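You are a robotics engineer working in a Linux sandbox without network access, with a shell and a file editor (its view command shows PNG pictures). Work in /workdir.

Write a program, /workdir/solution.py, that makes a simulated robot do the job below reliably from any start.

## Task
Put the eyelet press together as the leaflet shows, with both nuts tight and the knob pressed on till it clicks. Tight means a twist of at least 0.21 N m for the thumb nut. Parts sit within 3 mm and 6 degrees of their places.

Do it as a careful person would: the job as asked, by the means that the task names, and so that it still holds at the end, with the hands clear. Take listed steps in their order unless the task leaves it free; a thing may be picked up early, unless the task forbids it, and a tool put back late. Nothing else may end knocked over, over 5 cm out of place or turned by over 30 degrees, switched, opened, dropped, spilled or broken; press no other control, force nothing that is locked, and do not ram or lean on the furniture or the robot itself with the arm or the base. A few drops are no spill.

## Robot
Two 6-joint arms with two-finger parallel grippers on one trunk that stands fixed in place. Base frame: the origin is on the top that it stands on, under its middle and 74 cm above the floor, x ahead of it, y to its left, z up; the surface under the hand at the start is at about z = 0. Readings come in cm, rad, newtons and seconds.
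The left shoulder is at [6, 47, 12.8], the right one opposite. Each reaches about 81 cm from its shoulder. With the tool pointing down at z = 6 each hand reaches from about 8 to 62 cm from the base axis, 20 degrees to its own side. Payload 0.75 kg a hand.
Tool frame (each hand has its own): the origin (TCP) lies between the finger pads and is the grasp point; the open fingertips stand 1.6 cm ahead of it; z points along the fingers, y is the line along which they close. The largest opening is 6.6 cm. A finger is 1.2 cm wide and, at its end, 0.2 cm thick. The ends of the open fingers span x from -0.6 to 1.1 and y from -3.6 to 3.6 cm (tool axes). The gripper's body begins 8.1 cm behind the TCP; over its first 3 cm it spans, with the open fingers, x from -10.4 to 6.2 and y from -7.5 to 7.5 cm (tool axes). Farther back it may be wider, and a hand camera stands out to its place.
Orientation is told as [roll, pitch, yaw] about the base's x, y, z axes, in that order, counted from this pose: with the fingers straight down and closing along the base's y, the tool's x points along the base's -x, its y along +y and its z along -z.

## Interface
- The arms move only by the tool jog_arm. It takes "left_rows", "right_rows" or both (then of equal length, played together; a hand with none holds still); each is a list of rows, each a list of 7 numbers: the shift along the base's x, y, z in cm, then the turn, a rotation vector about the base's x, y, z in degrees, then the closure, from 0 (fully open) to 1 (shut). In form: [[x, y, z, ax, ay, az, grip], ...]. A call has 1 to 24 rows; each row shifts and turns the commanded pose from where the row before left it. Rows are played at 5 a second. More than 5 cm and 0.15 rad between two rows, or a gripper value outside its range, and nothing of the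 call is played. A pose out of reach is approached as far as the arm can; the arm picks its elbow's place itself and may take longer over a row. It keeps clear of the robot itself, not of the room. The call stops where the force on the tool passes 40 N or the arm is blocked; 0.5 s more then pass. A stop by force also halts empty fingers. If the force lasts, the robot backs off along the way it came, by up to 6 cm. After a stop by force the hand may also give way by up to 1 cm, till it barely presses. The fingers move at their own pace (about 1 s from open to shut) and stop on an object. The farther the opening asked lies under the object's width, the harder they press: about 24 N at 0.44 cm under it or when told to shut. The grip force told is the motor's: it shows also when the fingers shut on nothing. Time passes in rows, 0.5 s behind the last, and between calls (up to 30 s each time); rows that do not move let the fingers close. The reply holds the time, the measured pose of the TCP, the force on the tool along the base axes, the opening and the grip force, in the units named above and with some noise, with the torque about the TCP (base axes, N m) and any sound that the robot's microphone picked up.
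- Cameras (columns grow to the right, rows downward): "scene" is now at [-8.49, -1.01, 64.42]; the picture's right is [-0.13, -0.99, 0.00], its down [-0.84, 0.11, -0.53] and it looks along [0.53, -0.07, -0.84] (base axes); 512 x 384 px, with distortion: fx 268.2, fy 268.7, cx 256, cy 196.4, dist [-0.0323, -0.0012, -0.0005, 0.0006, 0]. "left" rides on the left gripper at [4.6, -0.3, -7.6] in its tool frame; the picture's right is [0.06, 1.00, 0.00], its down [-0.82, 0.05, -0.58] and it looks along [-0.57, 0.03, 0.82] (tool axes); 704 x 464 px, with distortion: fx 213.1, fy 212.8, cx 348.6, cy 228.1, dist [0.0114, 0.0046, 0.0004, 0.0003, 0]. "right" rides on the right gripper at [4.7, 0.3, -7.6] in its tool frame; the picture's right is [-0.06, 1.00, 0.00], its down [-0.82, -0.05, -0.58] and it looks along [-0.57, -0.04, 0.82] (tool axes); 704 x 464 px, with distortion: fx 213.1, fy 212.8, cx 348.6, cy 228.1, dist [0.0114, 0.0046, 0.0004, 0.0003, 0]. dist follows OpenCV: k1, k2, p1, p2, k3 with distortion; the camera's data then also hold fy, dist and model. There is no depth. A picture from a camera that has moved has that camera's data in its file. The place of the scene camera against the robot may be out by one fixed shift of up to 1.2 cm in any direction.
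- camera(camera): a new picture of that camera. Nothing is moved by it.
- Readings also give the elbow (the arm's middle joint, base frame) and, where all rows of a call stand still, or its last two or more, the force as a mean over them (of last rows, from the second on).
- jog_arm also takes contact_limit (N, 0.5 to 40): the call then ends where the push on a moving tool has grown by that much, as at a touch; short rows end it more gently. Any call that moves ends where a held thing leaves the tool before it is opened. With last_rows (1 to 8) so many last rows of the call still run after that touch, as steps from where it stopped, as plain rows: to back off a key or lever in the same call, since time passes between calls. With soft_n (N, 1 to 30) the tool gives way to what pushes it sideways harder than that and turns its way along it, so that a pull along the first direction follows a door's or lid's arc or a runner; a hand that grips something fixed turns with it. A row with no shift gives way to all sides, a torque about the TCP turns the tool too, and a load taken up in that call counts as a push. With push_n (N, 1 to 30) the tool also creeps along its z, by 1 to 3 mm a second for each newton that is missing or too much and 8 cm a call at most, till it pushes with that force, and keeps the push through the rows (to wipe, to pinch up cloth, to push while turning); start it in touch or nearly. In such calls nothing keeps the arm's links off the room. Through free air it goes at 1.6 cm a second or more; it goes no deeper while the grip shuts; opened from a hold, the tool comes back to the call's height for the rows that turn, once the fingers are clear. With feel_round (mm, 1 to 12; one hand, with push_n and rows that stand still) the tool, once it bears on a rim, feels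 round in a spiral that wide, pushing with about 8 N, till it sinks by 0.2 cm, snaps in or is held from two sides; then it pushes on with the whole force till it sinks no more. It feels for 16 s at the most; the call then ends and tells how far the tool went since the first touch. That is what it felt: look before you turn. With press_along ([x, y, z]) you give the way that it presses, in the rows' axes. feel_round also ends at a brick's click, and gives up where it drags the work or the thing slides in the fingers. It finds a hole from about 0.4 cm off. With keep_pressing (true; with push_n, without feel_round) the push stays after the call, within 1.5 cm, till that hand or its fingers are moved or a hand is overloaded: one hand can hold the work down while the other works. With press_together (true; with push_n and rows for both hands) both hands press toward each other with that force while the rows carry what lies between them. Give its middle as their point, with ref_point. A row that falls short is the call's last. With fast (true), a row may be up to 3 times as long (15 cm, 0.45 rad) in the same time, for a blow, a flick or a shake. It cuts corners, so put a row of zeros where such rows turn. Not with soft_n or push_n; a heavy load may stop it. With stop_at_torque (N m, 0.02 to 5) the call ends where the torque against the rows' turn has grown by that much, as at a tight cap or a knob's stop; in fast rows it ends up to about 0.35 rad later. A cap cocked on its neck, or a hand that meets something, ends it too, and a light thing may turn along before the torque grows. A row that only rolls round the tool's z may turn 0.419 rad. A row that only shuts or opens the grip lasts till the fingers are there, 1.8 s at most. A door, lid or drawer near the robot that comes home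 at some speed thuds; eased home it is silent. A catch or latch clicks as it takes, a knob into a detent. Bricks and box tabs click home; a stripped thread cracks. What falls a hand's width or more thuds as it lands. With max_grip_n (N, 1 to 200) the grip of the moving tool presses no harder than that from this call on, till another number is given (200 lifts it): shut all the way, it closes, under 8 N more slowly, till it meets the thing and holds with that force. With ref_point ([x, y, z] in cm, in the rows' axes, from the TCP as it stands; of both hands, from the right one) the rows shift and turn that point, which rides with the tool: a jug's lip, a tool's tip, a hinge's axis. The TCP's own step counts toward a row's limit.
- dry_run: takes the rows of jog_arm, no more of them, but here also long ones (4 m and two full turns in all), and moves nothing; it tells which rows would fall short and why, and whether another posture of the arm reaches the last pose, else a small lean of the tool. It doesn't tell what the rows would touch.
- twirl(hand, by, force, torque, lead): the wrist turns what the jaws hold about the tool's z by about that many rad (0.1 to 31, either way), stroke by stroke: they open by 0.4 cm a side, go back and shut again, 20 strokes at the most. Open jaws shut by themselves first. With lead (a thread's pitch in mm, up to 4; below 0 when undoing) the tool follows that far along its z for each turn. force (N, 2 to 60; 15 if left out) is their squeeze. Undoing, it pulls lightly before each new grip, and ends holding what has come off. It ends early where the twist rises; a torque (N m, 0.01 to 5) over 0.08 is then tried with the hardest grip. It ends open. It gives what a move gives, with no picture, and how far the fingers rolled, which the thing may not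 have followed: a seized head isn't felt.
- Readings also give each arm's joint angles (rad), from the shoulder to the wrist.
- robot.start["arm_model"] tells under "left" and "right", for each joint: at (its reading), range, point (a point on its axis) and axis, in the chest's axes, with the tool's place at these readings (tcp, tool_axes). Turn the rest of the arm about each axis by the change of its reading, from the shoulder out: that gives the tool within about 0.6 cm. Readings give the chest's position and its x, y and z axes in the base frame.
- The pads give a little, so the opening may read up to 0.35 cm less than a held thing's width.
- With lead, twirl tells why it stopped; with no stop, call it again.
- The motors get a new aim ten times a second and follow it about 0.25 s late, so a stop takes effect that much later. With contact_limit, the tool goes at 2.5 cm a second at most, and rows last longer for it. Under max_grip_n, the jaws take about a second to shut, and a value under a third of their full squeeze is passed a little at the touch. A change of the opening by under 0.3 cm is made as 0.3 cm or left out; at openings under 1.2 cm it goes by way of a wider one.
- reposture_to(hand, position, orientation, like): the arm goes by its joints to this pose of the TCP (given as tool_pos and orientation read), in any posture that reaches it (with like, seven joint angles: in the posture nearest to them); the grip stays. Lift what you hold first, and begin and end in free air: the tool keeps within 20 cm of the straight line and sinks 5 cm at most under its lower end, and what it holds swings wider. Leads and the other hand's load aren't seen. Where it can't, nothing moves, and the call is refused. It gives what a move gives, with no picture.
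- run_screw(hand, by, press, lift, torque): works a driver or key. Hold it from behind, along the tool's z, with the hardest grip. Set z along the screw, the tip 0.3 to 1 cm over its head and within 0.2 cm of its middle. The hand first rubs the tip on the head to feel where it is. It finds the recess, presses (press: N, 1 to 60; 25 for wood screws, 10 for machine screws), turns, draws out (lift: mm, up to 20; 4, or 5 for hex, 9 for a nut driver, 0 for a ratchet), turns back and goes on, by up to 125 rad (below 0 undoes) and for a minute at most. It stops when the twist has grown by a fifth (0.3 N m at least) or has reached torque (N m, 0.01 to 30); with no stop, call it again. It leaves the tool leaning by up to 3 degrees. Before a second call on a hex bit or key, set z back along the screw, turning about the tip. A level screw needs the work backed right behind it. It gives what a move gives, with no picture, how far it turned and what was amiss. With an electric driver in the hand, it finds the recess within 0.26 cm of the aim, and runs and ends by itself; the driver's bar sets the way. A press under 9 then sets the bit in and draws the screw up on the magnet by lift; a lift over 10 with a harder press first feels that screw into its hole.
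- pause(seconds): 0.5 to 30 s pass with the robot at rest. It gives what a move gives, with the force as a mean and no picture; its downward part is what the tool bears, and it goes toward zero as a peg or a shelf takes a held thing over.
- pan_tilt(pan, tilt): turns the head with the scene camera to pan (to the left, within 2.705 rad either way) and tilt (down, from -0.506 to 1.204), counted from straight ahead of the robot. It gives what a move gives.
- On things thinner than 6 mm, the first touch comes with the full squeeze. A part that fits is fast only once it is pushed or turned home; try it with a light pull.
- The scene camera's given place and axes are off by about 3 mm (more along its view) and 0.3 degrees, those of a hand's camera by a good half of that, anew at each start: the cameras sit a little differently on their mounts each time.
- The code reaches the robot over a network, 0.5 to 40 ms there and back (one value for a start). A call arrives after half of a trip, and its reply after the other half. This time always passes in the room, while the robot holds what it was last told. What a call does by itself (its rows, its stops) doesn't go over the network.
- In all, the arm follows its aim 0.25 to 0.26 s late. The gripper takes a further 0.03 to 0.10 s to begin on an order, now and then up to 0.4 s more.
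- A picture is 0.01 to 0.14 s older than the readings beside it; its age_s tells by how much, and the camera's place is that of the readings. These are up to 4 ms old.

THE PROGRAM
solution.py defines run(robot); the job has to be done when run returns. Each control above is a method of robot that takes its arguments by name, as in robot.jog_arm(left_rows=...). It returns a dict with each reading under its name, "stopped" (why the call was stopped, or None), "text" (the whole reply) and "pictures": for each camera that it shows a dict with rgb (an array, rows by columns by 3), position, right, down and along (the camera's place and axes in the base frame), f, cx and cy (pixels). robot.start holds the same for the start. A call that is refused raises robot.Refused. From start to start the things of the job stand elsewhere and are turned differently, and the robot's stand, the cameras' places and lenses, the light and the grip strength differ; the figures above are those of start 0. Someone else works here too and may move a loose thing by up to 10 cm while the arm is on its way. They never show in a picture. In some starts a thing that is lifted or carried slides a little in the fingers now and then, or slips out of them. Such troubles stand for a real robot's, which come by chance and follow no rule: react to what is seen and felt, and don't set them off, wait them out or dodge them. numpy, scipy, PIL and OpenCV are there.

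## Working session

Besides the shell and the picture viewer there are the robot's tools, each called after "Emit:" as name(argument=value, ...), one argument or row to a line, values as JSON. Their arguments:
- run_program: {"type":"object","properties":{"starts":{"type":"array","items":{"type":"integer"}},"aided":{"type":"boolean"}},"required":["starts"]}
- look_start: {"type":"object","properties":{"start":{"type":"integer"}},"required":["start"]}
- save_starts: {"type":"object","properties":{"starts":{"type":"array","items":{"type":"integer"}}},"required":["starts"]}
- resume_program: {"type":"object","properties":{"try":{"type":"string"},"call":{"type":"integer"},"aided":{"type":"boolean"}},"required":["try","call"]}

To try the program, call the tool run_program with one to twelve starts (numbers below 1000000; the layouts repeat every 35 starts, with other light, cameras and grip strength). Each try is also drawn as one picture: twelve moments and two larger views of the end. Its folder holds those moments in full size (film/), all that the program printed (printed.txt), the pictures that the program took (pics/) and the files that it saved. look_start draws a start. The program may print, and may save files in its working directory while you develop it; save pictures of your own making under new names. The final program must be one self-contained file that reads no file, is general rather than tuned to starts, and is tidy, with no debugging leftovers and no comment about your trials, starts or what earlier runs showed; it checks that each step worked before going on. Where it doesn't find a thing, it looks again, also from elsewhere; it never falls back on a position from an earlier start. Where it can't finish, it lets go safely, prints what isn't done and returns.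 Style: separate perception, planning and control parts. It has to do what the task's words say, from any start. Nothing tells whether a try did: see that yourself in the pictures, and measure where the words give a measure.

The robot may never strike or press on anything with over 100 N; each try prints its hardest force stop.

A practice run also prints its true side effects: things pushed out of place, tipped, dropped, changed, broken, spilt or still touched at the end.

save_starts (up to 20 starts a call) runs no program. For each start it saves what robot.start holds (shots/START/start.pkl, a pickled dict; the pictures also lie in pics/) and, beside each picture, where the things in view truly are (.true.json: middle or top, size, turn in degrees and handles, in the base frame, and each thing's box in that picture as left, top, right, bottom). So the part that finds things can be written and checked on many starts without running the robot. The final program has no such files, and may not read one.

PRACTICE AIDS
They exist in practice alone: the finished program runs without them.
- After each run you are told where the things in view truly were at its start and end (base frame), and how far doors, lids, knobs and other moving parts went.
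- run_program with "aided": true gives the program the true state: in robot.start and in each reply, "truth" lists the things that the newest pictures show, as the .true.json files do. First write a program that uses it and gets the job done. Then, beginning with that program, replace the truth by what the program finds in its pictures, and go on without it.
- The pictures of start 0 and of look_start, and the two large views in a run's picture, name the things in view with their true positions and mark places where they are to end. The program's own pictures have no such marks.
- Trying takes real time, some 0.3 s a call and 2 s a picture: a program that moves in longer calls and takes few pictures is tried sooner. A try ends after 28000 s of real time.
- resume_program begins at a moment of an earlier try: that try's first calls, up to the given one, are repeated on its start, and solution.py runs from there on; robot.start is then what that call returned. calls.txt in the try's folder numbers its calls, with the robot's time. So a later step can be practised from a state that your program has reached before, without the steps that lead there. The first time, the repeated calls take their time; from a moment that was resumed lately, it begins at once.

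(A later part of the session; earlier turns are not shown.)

```bash
cd /workdir && wc -l src/*.py && cat src/a_geom.py src/b_parts.py
```

```text
  257 src/a_geom.py
  223 src/b_parts.py
  109 src/c_robot.py
  306 src/d_vision.py
  150 src/e_world.py
  368 src/f_plan.py
  199 src/g_control.py
  365 src/h_task.py
 1977 total
import itertools
import math
from dataclasses import dataclass
from functools import cached_property, lru_cache

import cv2
import numpy as np

# ======================================================================================
# Geometry. Lengths are in cm, angles in rad, poses are 4 x 4 matrices.
# ======================================================================================

EX, EY, EZ = np.eye(3)
DEG = np.pi / 180
norm = np.linalg.norm


def unit(v):
    v = np.asarray(v, float)
    return v / np.maximum(norm(v, axis=-1, keepdims=True), 1e-12)


def rot(vector):
    return cv2.Rodrigues(np.asarray(vector, float))[0]


def rotvec(matrix):
    return cv2.Rodrigues(np.ascontiguousarray(matrix[:3, :3]))[0].ravel()


def pose(position=(0, 0, 0), rotation=None):
    T = np.eye(4)
    T[:3, 3] = position
    if rotation is not None:
        T[:3, :3] = rotation
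    return T


def inv(T):
    return pose(-T[:3, :3].T @ T[:3, 3], T[:3, :3].T)


def apply(T, points):
    return np.asarray(points) @ T[:3, :3].T + T[:3, 3]


def shifted(T, shift):
    return pose(T[:3, 3] + shift, T[:3, :3])


def nudged(T, step):
    """T shifted by step[:3] and turned about its own origin by step[3:], in world axes."""
    return pose(T[:3, 3] + step[:3], rot(step[3:]) @ T[:3, :3])


def gap(A, B):
    """The step that nudges pose A to pose B."""
    return np.r_[B[:3, 3] - A[:3, 3], rotvec(B[:3, :3] @ A[:3, :3].T)]


def swing(a, b):
    """The shortest rotation that takes direction a to direction b."""
    a, b = unit(a), unit(b)
    axis = np.cross(a, b)
    if norm(axis) < 1e-9:
        axis = np.cross(a, EX if abs(a[0]) < 0.9 else EY)
    return rot(unit(axis) * angle_between(a, b))


def angle_between(a, b):
    return float(np.arccos(np.clip(unit(a) @ unit(b), -1, 1)))


def yaw_of(T):
    return float(np.arctan2(T[1, 0], T[0, 0]))


class Shape:
    """A rigid thing made of convex blocks and cylinders, with the edges that a camera sees."""

    FACES = 12

    def __init__(self, spacing=0.08):
        self.spacing = spacing
        self.blocks = np.zeros((0, self.FACES, 4))   # face normals and offsets
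        self.cylinders = np.zeros((0, 5))            # middle, half length, radius
        self.edges = np.zeros((0, 14))               # point, tangent, two normals, two weights
        self.flanks = np.zeros((0, 7))               # x, y, z, radius, normal (out, up), weight
        self.corners = np.zeros((0, 3))

    def _edge(self, points, tangent, normal_a, normal_b, outline, crease):
        n = len(points)
        columns = [np.broadcast_to(c, (n, 3)) for c in (points, tangent, normal_a, normal_b)]
        rows = np.hstack(columns + [np.broadcast_to([outline, crease], (n, 2))])
        self.edges = np.vstack([self.edges, rows])

    def _steps(self, length):
        n = max(1, int(round(length / self.spacing)))
        return (np.arange(n)[:, None] + 0.5) / n

    def line(self, a, b, normal_a, normal_b, outline=1.0, crease=1.0):
        a, b = np.asarray(a, float), np.asarray(b, float)
        self._edge(a + self._steps(norm(b - a)) * (b - a), unit(b - a), normal_a, normal_b,
                   outline, crease)
        return self

    def ring(self, centre, normal, radius, weight=1.0):
        """The rim of a hole in a flat face."""
        phi = 2 * np.pi * self._steps(2 * np.pi * radius)
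        u, v, _ = swing(EZ, normal).T
        out = np.cos(phi) * u + np.sin(phi) * v
        self._edge(centre + radius * out, np.cross(normal, out), normal, normal, weight, weight)
        return self

    def loft(self, bottom, top, weight=1.0, crease=0.5):
        """A convex block between two polygons that have equally many corners."""
        bottom, top = np.asarray(bottom, float), np.asarray(top, float)
        n, middle = len(bottom), (bottom + top).mean(0) / 2
        faces = [np.array([bottom[i - 1], bottom[i], top[i], top[i - 1]]) for i in range(n)]
        planes = []
        for face in faces + [bottom, top]:
            normal = unit(np.cross(face, np.roll(face, -1, 0)).sum(0))
            normal *= np.sign(normal @ (face.mean(0) - middle))
            planes.append(np.r_[normal, (face @ normal).max()])
        planes = np.array(planes)
        self.blocks = np.vstack([self.blocks, planes[None, np.arange(self.FACES) % (n + 2)]])
        self.corners = np.vstack([self.corners, bottom, top])
        for i in range(n):
            for a, b, other in ((bottom[i - 1], bottom[i], n), (top[i - 1], top[i], n + 1),
                                (bottom[i], top[i], (i + 1) % n)):
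                self.line(a, b, planes[i, :3], planes[other, :3], weight, weight * crease)
        return self

    def box(self, x, y, z, **weights):
        plan = [(x[0], y[0]), (x[1], y[0]), (x[1], y[1]), (x[0], y[1])]
        return self.loft([(*p, z[0]) for p in plan], [(*p, z[1]) for p in plan], **weights)

    def lathe(self, profile, at=(0, 0), weight=1.0, crease=0.5):
        """A turned solid about an upright axis; profile lists (radius, z) from the bottom up."""
        profile = np.array([(0, profile[0][1]), *profile, (0, profile[-1][1])], float)
        runs = np.diff(profile, axis=0)
        normals = unit(runs[:, ::-1] * [1, -1])
        for start, run, normal in zip(profile, runs, normals):
            if run[1] > 0:
                radius, z = start + run / 2
                row = [*at, z, run[1] / 2, radius - abs(run[0]) / 2]
                self.cylinders = np.vstack([self.cylinders, row])
                rows = [[*at, z, r, *normal, weight] for r, z in start + self._steps(norm(run)) * run]
                self.flanks = np.vstack([self.flanks, rows])
        for (radius, z), below, above in zip(profile[1:], normals, normals[1:]):
            phi = 2 * np.pi * self._steps(2 * np.pi * radius)
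            out = np.cos(phi) * EX + np.sin(phi) * EY
            circle = np.r_[at, z] + radius * out
            sharp = below @ above < 0.75
            self._edge(circle, np.cross(EZ, out), below[0] * out + below[1] * EZ,
                       above[0] * out + above[1] * EZ, weight, weight * crease * sharp)
            self.corners = np.vstack([self.corners, circle[::max(1, len(circle) // 16)]])
        return self

    def contour(self, eye):
        """Points, tangents, outward normals and weights of the edges that face the eye."""
        e = self.edges
        sight = unit(eye - e[:, :3])
        a, b = (sight * e[:, 6:9]).sum(1), (sight * e[:, 9:12]).sum(1)
        outline = (a > 0) != (b > 0)
        weight = np.where(outline, e[:, 12], e[:, 13] * (np.minimum(a, b) > 0.12))
        outward = (e[:, 6:9] + e[:, 9:12]) * outline[:, None]
        found = [np.c_[e[:, :6], outward, weight]]
        f = self.flanks
        to_eye = eye - f[:, :3]
        cosine = (f[:, 3] - f[:, 5] / f[:, 4] * to_eye[:, 2]) / (norm(to_eye[:, :2], axis=1) + 1e-9)
        f, to_eye, cosine = (v[np.abs(cosine) < 1] for v in (f, to_eye, cosine))
        for side in (-1, 1):
            phi = (np.arctan2(to_eye[:, 1], to_eye[:, 0]) + side * np.arccos(cosine))[:, None]
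            out = np.cos(phi) * EX + np.sin(phi) * EY
            found.append(np.c_[f[:, :3] + f[:, 3:4] * out, f[:, 4:5] * EZ - f[:, 5:6] * out,
                               f[:, 4:5] * out + f[:, 5:6] * EZ, f[:, 6]])
        found = np.vstack([rows[rows[:, 9] > 0] for rows in found])
        return found[:, :3], found[:, 3:6], found[:, 6:9], found[:, 9]

    def entry(self, eye, points, grow):
        """How far along each sight line from eye to a point (1 at the point) the shape begins."""
        ray = points - eye
        planes, c = self.blocks, self.cylinders
        speed = planes[..., :3] @ ray.T + 1e-12
        t = (planes[..., 3] + grow - planes[..., :3] @ eye)[..., None] / speed
        near, far = np.where(speed < 0, t, 0).max(1), np.where(speed > 0, t, np.inf).min(1)

        start, climb = eye - c[:, :3], ray[:, 2] + 1e-12
        t0, t1 = ((side * (c[:, 3:4] + grow) - start[:, 2:]) / climb for side in (-1, 1))
        a, b = (ray[:, :2] ** 2).sum(1) + 1e-12, start[:, :2] @ ray[:, :2].T
        outside = (start[:, :2] ** 2).sum(1) - (c[:, 4] + grow) ** 2
        root = np.sqrt(np.maximum(b ** 2 - a * outside[:, None], 0))
        near = np.vstack([near, np.maximum(np.minimum(t0, t1), (-b - root) / a)]).clip(0)
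        far = np.vstack([far, np.minimum(np.maximum(t0, t1), (root - b) / a)])
        return np.where(near < far, near, np.inf).min(0)

    def distance(self, points):
        """A lower bound of each point's distance from the shape; below zero inside it."""
        planes, c = self.blocks, self.cylinders
        from_blocks = (planes[..., :3] @ points.T - planes[..., 3:]).max(1)
        across = np.hypot(points[:, 0] - c[:, :1], points[:, 1] - c[:, 1:2]) - c[:, 4:]
        along = np.abs(points[:, 2] - c[:, 2:3]) - c[:, 3:4]
        from_cylinders = np.where((across > 0) & (along > 0), np.hypot(across, along),
                                  np.maximum(across, along))
        return np.vstack([from_blocks, from_cylinders]).min(0)

    @cached_property
    def middle(self):
        return (self.corners.min(0) + self.corners.max(0)) / 2

    @cached_property
    def radius(self):
        return norm(self.corners - self.middle, axis=1).max()

    @cached_property
    def skeleton(self):
        """The corners, and points along the edges and flanks, for collision checks."""
        f = self.flanks
        sides = [f[:, :3] + f[:, 3:4] * out for out in (EX, EY, -EX, -EY)]
        points = np.vstack([self.edges[:, :3], *sides])
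        kept = np.unique(np.round(points / 0.8), axis=0, return_index=True)[1]
        return np.vstack([self.corners, points[kept]])


class Body:
    """A shape at a pose. Moving things keep at least berth away from it."""

    def __init__(self, shape, at, berth=0.15, colours=("grey",)):
        self.shape, self.pose, self.berth, self.colours = shape, at, berth, colours

    @property
    def middle(self):
        return apply(self.pose, self.shape.middle)

    @property
    def corners(self):
        return apply(self.pose, self.shape.corners)

    @property
    def skeleton(self):
        return apply(self.pose, self.shape.skeleton)

    def local(self, points):
        return (points - self.pose[:3, 3]) @ self.pose[:3, :3]

    def distance(self, points):
        return self.shape.distance(self.local(points))

    def hides(self, eye, points, grow):
        """Which points the body, grown by a margin, hides from the eye."""
        ray, to_middle = points - eye, self.middle - eye
        nearest = (ray @ to_middle / (ray * ray).sum(1)).clip(0, 1)
        hidden = norm(nearest[:, None] * ray - to_middle, axis=1) < self.shape.radius + grow
        if hidden.any():
            hidden[hidden] = self.shape.entry(self.local(eye), self.local(points[hidden]), grow) < 1
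        return hidden


# ======================================================================================
# The kit. Each part goes in along its own -z, with its leading end at z = 0.
# ======================================================================================

BOARD_TOP = 0.9
BOARD_X, BOARD_Y = (-11.5, 21.5), (-38, 38)
POSTS = (6.2, -6.2)
BED_TOP, SHOULDER, STUD_TOP = 2.2, 11.2, 14.8
PIVOT = 4.9


def bed_shape():
    shape = Shape(0.1).box((-5.5, 5.5), (-9.5, 9.5), (0, BED_TOP)).ring(BED_TOP * EZ, EZ, 0.65)
    for y in POSTS:
        shape.lathe([(0.7, BED_TOP), (0.7, SHOULDER - 0.06), (0.64, SHOULDER), (0.4, SHOULDER),
                     (0.4, STUD_TOP - 0.1), (0.3, STUD_TOP)], (0, y))
        shape.lathe([(0.3, BED_TOP), (0.3, BED_TOP + 1.3)], (3.8, np.sign(y) * 2.8), weight=0.3)
    label = [(x, y, BED_TOP) for x, y in ((-4.9, -4), (-3.5, -4), (-3.5, 4), (-4.9, 4))]
    for i in range(4):
        shape.line(label[i - 1], label[i], EZ, EZ)
    return shape


def board_shape():
    """The board with its die block, pegs, pin rest and cleats, in the frame of the bed."""
    shape = Shape(0.2).box(BOARD_X, BOARD_Y, (-BOARD_TOP, 0), weight=0.5)
    shape.box((1.2, 4.8), (13.5, 30.5), (0, 4.0), weight=0.3)
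    for y in (16, 22, 28):
        shape.ring(np.array([3, y, 4.0]), EZ, 0.72, weight=0.5)
    for y in (17, 23):
        shape.lathe([(0.6, 0), (0.6, 2.0)], (-6, y), weight=0)
    shape.box((3.3, 6.8), (-26.9, -25.1), (0, 2.0), weight=0)
    for side in (-1, 1):
        shape.box((-6.6, 6.6), (side * 7.5, side * 10.7), (0, 0.8), weight=0)
    return shape


def leaflet_shape():
    section = [(0, 0), (19.3, 0), (13.6, 26.5)]
    return Shape(0.3).loft(*([(x, y, z) for x, z in section] for y in (-21, 21)), crease=0)


def surroundings_shape():
    """What lies beyond the surveyed part of the bench, in the frame of the bed."""
    shape = Shape(2).box((42, 50), (-90, 90), (0, 60), weight=0)
    for side in (-1, 1):
        shape.box((-30, 42), (side * 64, side * 90), (0, 12), weight=0)
        shape.box((21, 42), (side * 41, side * 64), (0, 8), weight=0)
    return shape


def bar_shape(width, length, height, holes):
    shape = Shape().box((-width / 2, width / 2), (-length / 2, length / 2), (0, height))
    for y, radius in holes:
        shape.ring(y * EY + height * EZ, EZ, radius).ring(y * EY, -EZ, radius)
    return shape


def head_shape():
    shape = bar_shape(4.2, 16.4, 1.8, [(-6.2, 0.45), (0, 0.65), (6.2, 0.45)])
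    for side in (-1, 1):
        shape.box((side * 1.3, side * 2.1), (-1.6, 1.6), (1.8, 6.2))
        shape.ring(side * 2.1 * EX + PIVOT * EZ, side * EX, 0.45)
        shape.ring(side * 1.3 * EX + PIVOT * EZ, -side * EX, 0.45)
    return shape


def lever_shape():
    half = [(1.1, 0), (1.69, 0.48), (2.0, 1.5), (1.69, 2.68), (1.1, 3.1)]
    section = half + [(-y, z) for y, z in reversed(half)]
    shape = Shape().loft(*([(x, y, z) for y, z in section] for x in (-1.24, 1.24)))
    shape.lathe([(0.65, 3.1), (0.65, 7.92), (0.57, 8.0), (0.4, 8.0), (0.4, 9.1), (0.3, 9.2)])
    for side in (-1, 1):
        shape.ring(side * 1.24 * EX + 1.5 * EZ, side * EX, 0.47)
    return shape


def turned_shape(profile, top_hole=0.0, bottom_hole=0.0):
    shape = Shape(0.06).lathe(profile)
    if top_hole:
        shape.ring(profile[-1][1] * EZ, EZ, top_hole)
    if bottom_hole:
        shape.ring(np.zeros(3), -EZ, bottom_hole)
    return shape


def tipped(degrees, about=EY):
    return rot(about * degrees * DEG)


def turns(count, either_way_up=False):
    """The rotations about its middle that leave a part as it was."""
    spins = [rot(EZ * 2 * np.pi * i / count) for i in range(count)]
    return spins + [spin @ tipped(180) for spin in spins if either_way_up]


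@dataclass(eq=False)
class Kind:
    name: str
    shape: Shape
    colours: tuple
    turns: list     # its symmetries
    rests: list     # the ways in which it can lie; it may be set down in the first two
    holds: list     # where the pads may take it: height on its axis, closing direction, width
    asides: tuple = (0.0,)      # how far to the side of its axis they may do so

    @property
    def is_round(self):
        return len(self.turns) > 4

    @cached_property
    def symmetries(self):
        return [pose(self.shape.middle - R @ self.shape.middle, R) for R in self.turns]

    @cached_property
    def filling(self):
        """Points that fill it evenly, counted from its middle."""
        ticks = np.arange(-8.25, 8.3, 0.5)
        points = np.array(list(itertools.product(ticks, repeat=3)))
        return points[self.shape.distance(points + self.shape.middle) < 0.1]

    def attitudes(self, rest, degrees):
        """The different rotations that a way of resting allows, so many degrees apart."""
        found = []
        for yaw in range(0, 360, degrees):
            R = tipped(yaw, EZ) @ rest
            if not any(np.abs(R @ self.turns - known).max((1, 2)).min() < 1e-6 for known in found):
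                found.append(R)
        return found

    def resting(self, rotation, spot):
        """The pose in which it rests, so rotated, with its middle over a spot of a flat surface."""
        x, y, _ = rotation @ self.shape.middle
        return pose(spot - [x, y, (self.shape.corners @ rotation[2]).min()], rotation)


UPRIGHT, LYING, INVERTED = tipped(0), tipped(90), tipped(180)

EDGE_GUIDE = Kind(
    "edge guide", bar_shape(1.4, 8.4, 1.8, [(-2.8, 0.35), (2.8, 0.35)]), ("grey",),
    turns(2, True), [UPRIGHT, tipped(90, EX), LYING], [(0.9, EX, 1.4), (0.9, EZ, 1.8)],
    (0, -1.5, 1.5, -3, 3))
BOTTOM_DIE = Kind(
    "bottom die",
    turned_shape([(0.5, 0), (0.6, 0.1), (0.6, 1.4), (1.4, 1.4), (1.4, 2.9), (1.3, 3.0),
                  (0.5, 3.0), (0.3, 3.4)]),
    ("brass",), turns(24), [UPRIGHT, LYING, tipped(31), tipped(158)], [(2.2, EY, 2.8)])
SPRING = Kind(
    "return spring", turned_shape([(1.0, 0), (1.12, 0.1), (1.12, 4.5), (1.0, 4.6)], 0.88, 0.88),
    ("grey",), turns(24, True), [UPRIGHT, LYING], [(3.3, EY, 2.3)])
RAM = Kind(
    "ram bar", bar_shape(3.2, 16.4, 1.6, [(-6.2, 0.75), (0, 0.65), (6.2, 0.75)]), ("orange",),
    turns(2, True), [UPRIGHT, tipped(90, EX), LYING], [(0.8, EX, 3.2), (0.8, EZ, 1.6)],
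    (0, -1.5, 1.5, -3, 3))
TOP_DIE = Kind(
    "top die", turned_shape([(0.5, 0), (0.6, 0.1), (0.6, 3.4), (1.2, 3.4), (1.2, 4.5), (1.1, 4.6)]),
    ("grey",), turns(24), [UPRIGHT, tipped(80), INVERTED], [(4.1, EY, 2.4)])
HEAD = Kind(
    "press head", head_shape(), ("blue",), turns(2), [UPRIGHT, LYING, INVERTED, tipped(146, EX)],
    [(4.0, EX, 4.2)])
NUT = Kind(
    "thumb nut", turned_shape([(0.85, 0), (0.85, 0.4), (1.4, 0.4), (1.4, 1.5)], 0.43, 0.43),
    ("brass",), turns(24), [UPRIGHT, LYING, INVERTED, tipped(20), tipped(45)], [(0.95, EY, 2.8)])
PLUNGER = Kind(
    "plunger",
    turned_shape([(0.5, 0), (0.6, 0.1), (0.6, 3.85), (1.05, 3.85), (1.05, 4.9), (0.95, 5.0)]),
    ("grey",), turns(24), [UPRIGHT, tipped(83), INVERTED], [(4.5, EY, 2.1)])
LEVER = Kind(
    "cam lever", lever_shape(), ("grey",), turns(2), [UPRIGHT, LYING, tipped(103, EX)],
    [(5.6, rot(EZ * a * DEG) @ EX, 1.3) for a in range(0, 180, 30)])
PIN = Kind(
    "pivot pin",
    turned_shape([(0.3, 0), (0.4, 0.1), (0.4, 4.7), (0.8, 4.7), (0.8, 6.42), (0.72, 6.5)]),
    ("brass", "grey"), turns(24), [tipped(86), INVERTED, tipped(117)], [(5.65, EY, 1.6)])
KNOB = Kind(
    "lever knob",
    turned_shape([(1.1, 0), (1.1, 1.3), (1.5, 1.8), (1.5, 3.0), (1.15, 3.6)], bottom_hole=0.43),
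    ("red",), turns(24), [UPRIGHT, LYING, INVERTED], [(2.4, EY, 3.0)])


class Part(Body):
    """One part of the kit. Its pose is None while its place is not known."""

    def __init__(self, kind, at=None):
        super().__init__(kind.shape, at, 0.35, kind.colours)
        self.kind = kind

    def nearest_twin(self, at, target):
        """The pose that looks like at and is turned most nearly like target."""
        twin = max((at @ S for S in self.kind.symmetries),
                   key=lambda T: np.trace(T[:3, :3].T @ target[:3, :3]))
        if self.kind.is_round:
            twin[:3, :3] = swing(target[:3, 2], twin[:3, 2]) @ target[:3, :3]
        return twin


@dataclass(eq=False)
class Step:
    """One step of the leaflet."""

    kind: Kind
    seat: np.ndarray        # the part's place, in the frame of the bed
    gates: tuple            # how far short of its place it has to thread into or onto something
    drop: float = 0.0       # how far short of its place it may be let go, to slide home by itself
    host: Kind = None       # the part whose hole or rod takes it, where that is not the bed
    snug: float = 0.0       # how far short of its place it rests till it is turned or pressed home


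LEAFLET = [
    Step(EDGE_GUIDE, pose([3.8, 0, BED_TOP]), (1.3,)),
    Step(BOTTOM_DIE, pose([0, 0, 0.8]), (1.4,)),
    *(Step(SPRING, pose([0, y, BED_TOP]), (12.6, 9.0), 3.0) for y in POSTS),
    Step(RAM, pose([0, 0, 6.8]), (8.0, 4.4)),
    Step(TOP_DIE, pose([0, 0, 5.0]), (3.4,), 1.0, RAM),
    Step(HEAD, pose([0, 0, SHOULDER]), (3.6,)),
    *(Step(NUT, pose([0, y, 13.0]), (1.8,), 1.0, snug=0.75) for y in POSTS),
    Step(PLUNGER, pose([0, 0, 9.6]), (3.4,), 2.8, HEAD),
    Step(LEVER, pose([0, 0, 14.6]), (2.8,), 0.0, HEAD),
    Step(PIN, pose([2.6, 0, SHOULDER + PIVOT], tipped(-90)), (4.7,), 0.0, HEAD),
    Step(KNOB, pose([0, 0, 22.6]), (1.2,), 0.3, LEVER, 0.3),
]
```

```bash
cd /workdir && cat src/c_robot.py src/d_vision.py
```

```text
# ======================================================================================
# The robot: kinematics and bulk of an arm.
# ======================================================================================

FULL_OPENING = 6.6
FINGERTIP = 1.6
POINTING_DOWN = np.diag([-1.0, 1.0, -1.0])


@lru_cache(maxsize=None)
def finger_shape(side):
    def section(x0, x1, inner, thickness, z):
        y0, y1 = side * inner, side * (inner + thickness)
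        return [(x0, y0, z), (x1, y0, z), (x1, y1, z), (x0, y1, z)]

    tip, root = section(-0.2, 0.805, 0.014, 0.17, 1.617), section(-2.2, 1.936, 0.566, 2.057, -4)
    knuckle, slide = section(-2.8, 3.2, 0.7, 2.1, -5.6), section(-2.8, 2.8, 0.7, 2.1, -8.1)
    return (Shape(0.1).loft(tip, root, crease=0).loft(root, knuckle, weight=0)
            .loft(knuckle, slide, weight=0))


def fingers_at(tool, opening):
    return [Body(finger_shape(side), tool @ pose(side * opening / 2 * EY), 1.2) for side in (-1, 1)]


GRIPPER = (Shape(0.8).box((-2.3, 2.1), (-7.5, 7.5), (-11, -8.1)).box((-2.3, 2.1), (-4, 4), (-9, -7.3))
           .box((2, 6.2), (-0.9, 0.9), (-9.8, -7.6)).box((-10.6, -6), (-2.2, 2.2), (-13.7, -9))
           .box((-6, -3), (-1.5, 1.5), (-12.5, -10.3)).box((-3.6, 2.4), (-2.8, 2.8), (-22, -11)))
FOREARM = Shape(0.8).box((-2, 32), (-3.5, 3.5), (-3, 3)).box((-4, 4), (-5.5, 5.5), (-3, 3))
UPPER_ARM = Shape(0.8).box((-2.5, 2.5), (-3, 3), (0, 33)).box((-3, 3), (-5.5, 5.5), (-5, 6))
ARM_BASE = (Shape(0.8).lathe([(10.5, 0), (10.5, 1.2), (7, 1.2), (7, 8)])
            .box((-20, -6), (-6, 6), (0, 5)))
MAST = Body(Shape(0.8).lathe([(5.0, 0), (5.0, 3.3)]).box((-3.6, 3.6), (-3.4, 3.4), (3.3, 5.6))
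            .lathe([(3.3, 5.6), (3.3, 9.6)])
            .loft(*([(x + 2.1 * a, 2.1 * b, z) for a, b in ((1, 1), (-1, 1), (-1, -1), (1, -1))]
                    for x, z in ((-0.3, 9.6), (-14, 60)))), pose(), 0.3)
TABLE = Body(Shape(50).box((-15, 75), (-90, 90), (-3, 0)), pose())


class Linkage:
    """The six joints of one arm, in the posture with the elbow up and the wrist bent down."""

    UPPER, BEND, FORE, HAND = 30.585, 0.196, 30.0, 19.98
    LOWEST = np.array([-3.0, -1.7, 0.5, -2.9, 0.2, -2.95])
    HIGHEST = np.array([3.0, 1.17, 2.95, 2.9, 2.14, 2.95])
    FLANGE = rot(EY * np.pi / 2)
    SOFTNESS = np.array([6.5, 7, 6, 22, 10, 55]) * 1e-5     # rad per N cm

    def __init__(self, side):
        self.shoulder = np.array([6, 47 * side, 12.8])

    def frames(self, q):
        """The poses of upper arm, forearm and tool."""
        waist = rot(EZ * q[0])
        upper = pose(self.shoulder, waist @ rot(EY * q[1]))
        elbow = apply(upper, self.UPPER * np.array([math.sin(self.BEND), 0, math.cos(self.BEND)]))
        fore = pose(elbow, waist @ rot(EY * (q[1] + q[2] - np.pi / 2)))
        hand = fore[:3, :3] @ rot(EX * q[3]) @ rot(EY * q[4]) @ rot(EX * q[5])
        tcp = apply(fore, self.FORE * EX) + self.HAND * hand[:, 0]
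        return upper, fore, pose(tcp, hand @ self.FLANGE)

    def tool(self, q):
        return self.frames(q)[2]

    def joints(self, tool):
        """The joint angles for a tool pose; the elbow is straight where it is out of reach."""
        x, y, z = tool[:3, 3] - self.HAND * tool[:3, 2] - self.shoulder
        waist, out = math.atan2(y, x), math.hypot(x, y)
        a, b = self.UPPER, self.FORE
        c = min(max(math.hypot(out, z), 1.0), a + b - 1e-6)
        lift = math.atan2(out, z) - math.acos((a * a + c * c - b * b) / (2 * a * c)) - self.BEND
        elbow = np.pi - math.acos((a * a + b * b - c * c) / (2 * a * b)) + self.BEND
        fore = rot(EZ * waist) @ rot(EY * (lift + elbow - np.pi / 2))
        m = fore.T @ tool[:3, :3] @ self.FLANGE.T
        return np.array([waist, lift, elbow, math.atan2(m[1, 0], -m[2, 0]),
                         math.atan2(math.hypot(m[1, 0], m[2, 0]), m[0, 0]),
                         math.atan2(m[0, 1], m[0, 2])])

    def jacobian(self, q):
        here = self.tool(q)
        return np.array([gap(here, self.tool(q + 1e-3 * e)) / 1e-3 for e in np.eye(6)]).T

    def slack(self, q):
        """How far the joints trail their commands when they turn down and when they turn up."""
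        def height(q):
            _, fore, tool = self.frames(q)
            return fore[2, 3] / 30 + 0.78 * fore[2, 0] + 0.19 * tool[2, 2]

        weight = (np.array([height(q + 1e-3 * e) for e in np.eye(6)]) - height(q)) / 1e-3
        sag = weight * [0, 14.2, 12.3, 46, 19.8, 0]
        friction = [5.9, 2.1, 5.6, 1.4, 2.0, 4.8] + np.abs(sag) * [0, 0.49, 0.27, 0.3, 0, 0]
        return np.array([sag - friction, sag + friction]) / 1000

    def strain(self, tool):
        """How awkward a tool pose is: near zero when easy, infinite when out of range."""
        q = self.joints(tool)
        room = np.minimum(q - self.LOWEST, self.HIGHEST - q)
        if room.min() < 0:
            return np.inf
        return 3 * ((1 - room / 0.5).clip(0) ** 2).sum() + 0.3 * q[3] ** 2 + 0.06 * q[5] ** 2

    def bodies(self, tool, opening):
        """Both fingers, the gripper, the forearm, the upper arm and the base."""
        upper, fore, _ = self.frames(self.joints(tool))
        return fingers_at(tool, opening) + [
            Body(GRIPPER, tool, 1.5), Body(FOREARM, fore, 1.5), Body(UPPER_ARM, upper, 1.0),
            Body(ARM_BASE, pose(self.shoulder * [1, 1, 0]), 0.3)]


# ======================================================================================
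# Perception, first half: fitting known shapes to the edges in pictures.
# ======================================================================================

def spread(shift, turn):
    """The covariance of a pose, from its standard deviations in cm and degrees."""
    return np.diag(np.r_[np.broadcast_to(shift, 3), np.broadcast_to(turn, 3) * DEG] ** 2)


def spread_in(frame, at, shift, turn):
    """The covariance of a pose that may shift along the axes of a frame and turn about them."""
    effect = np.kron(np.eye(2), frame[:3, :3])
    effect[:3, 3:] = np.cross(frame[:3, :3].T, at[:3, 3] - frame[:3, 3]).T
    return effect @ spread(shift, turn) @ effect.T


def camera_pose(picture):
    u, _, v = np.linalg.svd(np.c_[picture["right"], picture["down"], picture["along"]])
    return pose(picture["position"], u @ v)


class View:
    """One picture. Its camera sits at mount on a carrier, whose pose can be refined."""

    DIRECTIONS = 8

    def __init__(self, picture, carrier, mount, blinds):
        self.picture, self.pose, self.mount = picture, carrier, mount
        self.blinds = blinds    # the parts of the robot that may be in the way
        self.focal = np.array([picture["f"], picture.get("fy", picture["f"])])
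        self.centre = np.array([picture["cx"], picture["cy"]]) - 0.5
        self.dist = np.asarray(picture.get("dist", np.zeros(5)), float)
        self.rgb = np.asarray(picture["rgb"])
        self.size = np.array(self.rgb.shape[1::-1])

    @property
    def camera(self):
        return self.pose @ self.mount

    @property
    def eye(self):
        return self.camera[:3, 3]

    @cached_property
    def image(self):
        return cv2.GaussianBlur(self.rgb.astype(np.float32), (0, 0), 0.6)

    @cached_property
    def edge_distance(self):
        """For each direction of edge, every pixel's distance from one, in quarter pixels."""
        soft = cv2.GaussianBlur(np.sqrt(self.image + 10) * 16, (0, 0), 0.6)
        dx, dy = (cv2.Sobel(soft, -1, *order) for order in ((1, 0), (0, 1)))
        edges = cv2.Canny((8 * dx).astype(np.int16), (8 * dy).astype(np.int16), 110, 220,
                          L2gradient=True) > 0
        doubled = np.arctan2(2 * (dx * dy)[edges].sum(1), (dx * dx - dy * dy)[edges].sum(1))
        maps = []
        for i in range(self.DIRECTIONS):
            free = np.ones(edges.shape, np.uint8)
            free[edges] = np.cos(doubled - 2 * np.pi * i / self.DIRECTIONS) < 0.55
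            maps.append(cv2.distanceTransform(free, cv2.DIST_L2, 3))
        return (4 * np.array(maps).clip(0, 63)).astype(np.uint8)

    def stripes(self, body):
        """A copy of the view that is bright where stripes run across the body's axis."""
        a, b = self.project(body.middle + np.outer([-0.4, 0.4], body.pose[:3, 2]))
        half = np.rint((b - a).clip(-40, 40) / 2).astype(int)
        size = np.abs(half).max() + 1
        kernel = np.zeros((2 * size + 1,) * 2, np.uint8)
        cv2.line(kernel, (size - half).tolist(), (size + half).tolist(), 1)
        grey = self.rgb.mean(2, dtype=np.float32)
        light, dark = (cv2.morphologyEx(grey, way, kernel) for way in (cv2.MORPH_CLOSE, cv2.MORPH_OPEN))
        depth = cv2.GaussianBlur(80 * np.tanh(3 * (light - dark) / (light + 20)), (0, 0), 0.8)
        return View({**self.picture, "rgb": np.dstack([depth] * 3)}, self.pose, self.mount, self.blinds)

    def project(self, points):
        """Pixels of world points; far outside the picture for points behind the camera."""
        local = apply(inv(self.camera), points)
        flat = local[..., :2] / np.maximum(local[..., 2:], 1e-3)
        r2 = np.minimum((flat ** 2).sum(-1, keepdims=True), 6)
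        k1, k2, p1, p2, _ = self.dist
        skew = 2 * flat.clip(-3, 3) @ [[p2], [p1]]
        return (flat * (1 + k1 * r2 + k2 * r2 ** 2 + skew) + r2 * [p2, p1]) * self.focal + self.centre

    def slopes(self, points):
        """How each point's pixel changes as the point moves: n x 2 x 3."""
        camera = self.camera
        local = apply(inv(camera), points)[:, :, None]
        axes = camera[:3, :3].T
        return self.focal[:, None] * (axes[:2] - local[:, :2] / local[:, 2:] * axes[2]) / local[:, 2:]

    def on_level(self, pixels, z):
        """The points at height z that pixels show; far away for those above the horizon."""
        bent = (np.reshape(pixels, (-1, 1, 2)) - self.centre) / self.focal
        flat = cv2.undistortPoints(bent, np.eye(3), self.dist)[:, 0]
        rays = np.c_[flat, np.ones(len(flat))] @ self.camera[:3, :3].T
        return self.eye + rays * (z - self.eye[2]) / np.minimum(rays[:, 2:], -1e-2)

    def shows(self, points, scenery):
        """Which points lie in the picture with nothing known in front of them."""
        pixels, eye = self.project(points), self.eye
        seen = ((pixels > 3) & (pixels < self.size - 4)).all(1)
        for bodies, grow in ((self.blinds[:2], 0.08), (self.blinds[2:], 0.5), (scenery, -0.02)):
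            for body in bodies:
                if seen.any():
                    seen[seen] = ~body.hides(eye, points[seen], grow)
        return seen

    def find_edges(self, pixels, normals, reach):
        """The offset of the likeliest edge along each normal, and how distinct it is (0 to 1)."""
        steps = np.arange(-reach - 1, reach + 1.01, 0.5)
        at = (pixels[:, None] + normals[:, None] * steps[:, None]).astype(np.float32)
        profile = cv2.remap(self.image, at[..., 0], at[..., 1], cv2.INTER_CUBIC,
                            borderMode=cv2.BORDER_REPLICATE)
        contrast = norm(profile[:, 2:] - profile[:, :-2], axis=2)
        before, here, after = contrast[:, :-2], contrast[:, 1:-1], contrast[:, 2:]
        steps = steps[2:-2]
        merit = ((here > before) & (here >= after)) * np.sqrt(here) * np.exp(-(steps / reach) ** 2)
        best = np.arange(len(pixels)), merit.argmax(1)
        bend = np.minimum(before[best] - 2 * here[best] + after[best], -1e-6)
        offset = steps[best[1]] + (0.25 * (before[best] - after[best]) / bend).clip(-0.5, 0.5)
        return offset, ((here[best] - 3) / 12).clip(0, 1) * (merit[best] > 0)


class Outline:
    """The edges of some bodies that one view shows, kept in the frame of the first body."""

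    MOST_WEIGHT = 60    # keeps a near view from drowning a far one

    def __init__(self, view, bodies, scenery, step=3.0):
        self.view, self.anchor = view, bodies[0]
        found = []
        for body in bodies:
            points, tangents, outward, weights = body.shape.contour(body.local(view.eye))
            R = body.pose[:3, :3]
            found.append(np.c_[apply(body.pose, points), body.shape.spacing * tangents @ R.T,
                               outward @ R.T, weights])
        found = np.vstack(found)
        length = norm(view.project(found[:, :3] + found[:, 3:6]) - view.project(found[:, :3]), axis=1)
        found = found[np.diff(np.floor(np.cumsum(np.minimum(length / step, 1))), prepend=0) > 0]
        others = [body for body in scenery if body not in bodies]
        found = found[view.shows(found[:, :3], [*bodies, *others])]
        R = self.anchor.pose[:3, :3]
        self.points, self.tangents = self.anchor.local(found[:, :3]), found[:, 3:6] @ R
        self.outward = found[:, 6:9] @ R
        self.weights = found[:, 9] / (1 + found[:, 9].sum() / self.MOST_WEIGHT)

    def __len__(self):
        return len(self.points)

    def in_picture(self, pivot=np.zeros(3)):
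        """Pixels, normals, and the pixels' motion (n x 2 x 6) as the bodies move about a pivot."""
        points = apply(self.anchor.pose, self.points)
        slopes = self.view.slopes(points)
        along = np.einsum("nij,nj->ni", slopes, self.tangents @ self.anchor.pose[:3, :3].T)
        motion = np.concatenate([slopes, np.cross((points - pivot)[:, None], slopes)], axis=2)
        return self.view.project(points), unit(along[:, ::-1] * [1, -1]), motion

    def sides(self, across):
        """Whether each normal points out of the bodies (1), into them (-1), or along a face (0)."""
        return np.sign((across[:, :3] @ self.anchor.pose[:3, :3] * self.outward).sum(1))

    def support(self):
        """The weight of the edges that the picture bears out, and that of all of them."""
        offset, distinct = self.view.find_edges(*self.in_picture()[:2], 2.0)
        return np.array([self.weights @ (distinct * np.exp(-offset ** 2 / 2)), self.weights.sum()])


class Alignment:
    """Moves one thing, a view or a body, till the bodies' edges lie on those in the pictures."""

    NOISE, STOUTNESS = 0.5, 0.5     # pixels

    def __init__(self, mover, views, bodies, scenery, covariance, step=3.0):
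        self.mover, self.start, self.covariance = mover, mover.pose, covariance
        self.views, self.bodies, self.scenery, self.step = views, bodies, scenery, step
        self.sign = -1 if isinstance(mover, View) else 1
        self.information = np.zeros((6, 6))
        self.outlines = self._trace()

    def _trace(self):
        outlines = (Outline(view, self.bodies, self.scenery, self.step) for view in self.views)
        return [outline for outline in outlines if len(outline) > 3]

    def search(self, tries=600):
        """A wide search among random poses that narrows round the better ones."""
        if not self.outlines:
            return self
        root = np.linalg.cholesky(self.covariance)
        groups = []
        for outline in self.outlines:
            stride = 1 + len(outline) * len(self.outlines) // 220
            pixels, normals, motion = (v[::stride] for v in outline.in_picture(self.start[:3, 3]))
            direction = np.arctan2(normals[:, 1], normals[:, 0]) / np.pi * View.DIRECTIONS
            groups.append((outline.view, pixels, np.rint(direction).astype(int) % View.DIRECTIONS,
                           self.sign * motion @ root, stride * outline.weights[::stride]))
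        total = sum(group[4].sum() for group in groups) + 5
        stiffness = sum(np.einsum("n,nij,nik->jk", g[4], g[3], g[3]) for g in groups) / total

        def merit(steps, blur):
            nearness = 1 / (1 + (np.arange(256, dtype=np.float32) / 4 / blur) ** 2)
            value = -0.003 * (steps ** 2).sum(1)
            for view, pixels, direction, motion, weights in groups:
                at = (pixels[:, :, None] + 0.5 + motion @ steps.T).astype(int)
                x, y = (at[:, i].clip(0, view.size[i] - 1) for i in range(2))
                value += weights @ nearness[view.edge_distance[direction[:, None], y, x]] / total
            return value

        random = np.random.default_rng(0)
        pool = np.zeros((1, 6))
        for stride_px, blur, kept in ((1e3, 4, 60), (5, 3, 40), (3, 2, 25), (2, 1.5, 12), (1, 1, 1)):
            mutation = np.linalg.cholesky(np.linalg.inv(np.eye(6) + stiffness / stride_px ** 2))
            offspring = random.choice(pool, tries) + random.normal(size=(tries, 6)) @ mutation.T
            pool = np.vstack([pool, offspring])
            pool = pool[np.argsort(-merit(pool, blur))[:kept]]
        self.mover.pose = nudged(self.start, root @ pool[0])
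        self.outlines = self._trace()
        return self

    def refine(self, reaches=(3, 2, 1.5)):
        """Robust least squares on edges found to a fraction of a pixel.

        In each view the bodies may look a little stouter or slimmer than they are.
        """
        count = len(self.outlines)
        prior = np.eye(6 + count) / self.STOUTNESS ** 2
        prior[:6, :6] = np.linalg.inv(self.covariance)
        for reach in reaches if self.outlines else ():
            rows = []
            for outline, own in zip(self.outlines, np.eye(count)):
                pixels, normals, motion = outline.in_picture(self.mover.pose[:3, 3])
                offset, distinct = outline.view.find_edges(pixels, normals, reach)
                across = np.einsum("ni,nij->nj", normals, motion)
                rows.append(np.c_[self.sign * across, np.outer(outline.sides(across), own), offset,
                                  distinct * outline.weights / self.NOISE ** 2])
            rows = np.vstack(rows)
            J, offset, step = rows[:, :-2], rows[:, -2], np.zeros(6 + count)
            pull = prior[:, :6] @ gap(self.mover.pose, self.start)
            for _ in range(4):
                weights = rows[:, -1] / (1 + ((offset - J @ step) / (0.5 * reach)) ** 2) ** 2
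                information = J.T @ (J * weights[:, None])
                step = np.linalg.solve(information + prior, J.T @ (weights * offset) + pull)
            self.mover.pose, self.information = nudged(self.mover.pose, step[:6]), information[:6, :6]
        return self

    @property
    def agreement(self):
        """The share of the edges that the pictures bear out."""
        borne, total = sum((outline.support() for outline in self.outlines), np.array([0, 3.0]))
        return borne / total


class Deviation:
    """How a hand's true pose differs from its readings, learnt from the hand's pictures.

    The state holds an offset for each joint, a shift of the whole arm against the bed, and a
    remainder that holds near the present pose only.
    """

    REMAINDER = spread(0.1, 0.2)

    def __init__(self, linkage):
        self.linkage = linkage
        self.state = np.zeros(15)
        self.covariance = np.diag(np.r_[DEG * np.array([0.8, 0.8, 0.8, 2, 2, 3]), 0.7, 0.7, 0.2,
                                        np.zeros(6)] ** 2)
        self.covariance[9:, 9:] = self.REMAINDER

    @property
    def _nudge(self):
        return self.state[9:] + np.r_[self.state[6:9], 0, 0, 0]

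    def true_pose(self, q):
        return nudged(self.linkage.tool(q + self.state[:6]), self._nudge)

    def joints_for(self, true_pose):
        return self.linkage.joints(nudged(true_pose, -self._nudge)) - self.state[:6]

    def travel(self, turned):
        """Let the remainder fade as the joints turn."""
        kept = np.r_[np.ones(9), np.full(6, math.exp(-turned / 0.5))]
        self.state *= kept
        self.covariance *= np.outer(kept, kept)
        self.covariance[9:, 9:] += (1 - kept[-1] ** 2) * self.REMAINDER

    def allow_slide(self, distance):
        """Allow for the board having slid on the table."""
        self.covariance[[0, 6, 7], [0, 6, 7]] += (distance * np.array([0.01, 1, 1])) ** 2

    def _effect(self, q):
        return np.hstack([self.linkage.jacobian(q + self.state[:6]), np.eye(6)[:, :3], np.eye(6)])

    def doubt(self, q):
        """The covariance of the true pose."""
        effect = self._effect(q)
        return effect @ self.covariance @ effect.T

    def learn(self, q, seen_pose, information):
        doubt = self.doubt(q)
        gain = self.covariance @ self._effect(q).T @ np.linalg.inv(doubt)
        for _ in range(3):
            self.state += gain @ gap(self.true_pose(q), seen_pose)
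        left = np.linalg.inv(np.linalg.inv(doubt) + information)
        self.covariance -= gain @ (doubt - left) @ gain.T
        self.covariance[9:, 9:] += spread(0.03, 0.06)
```

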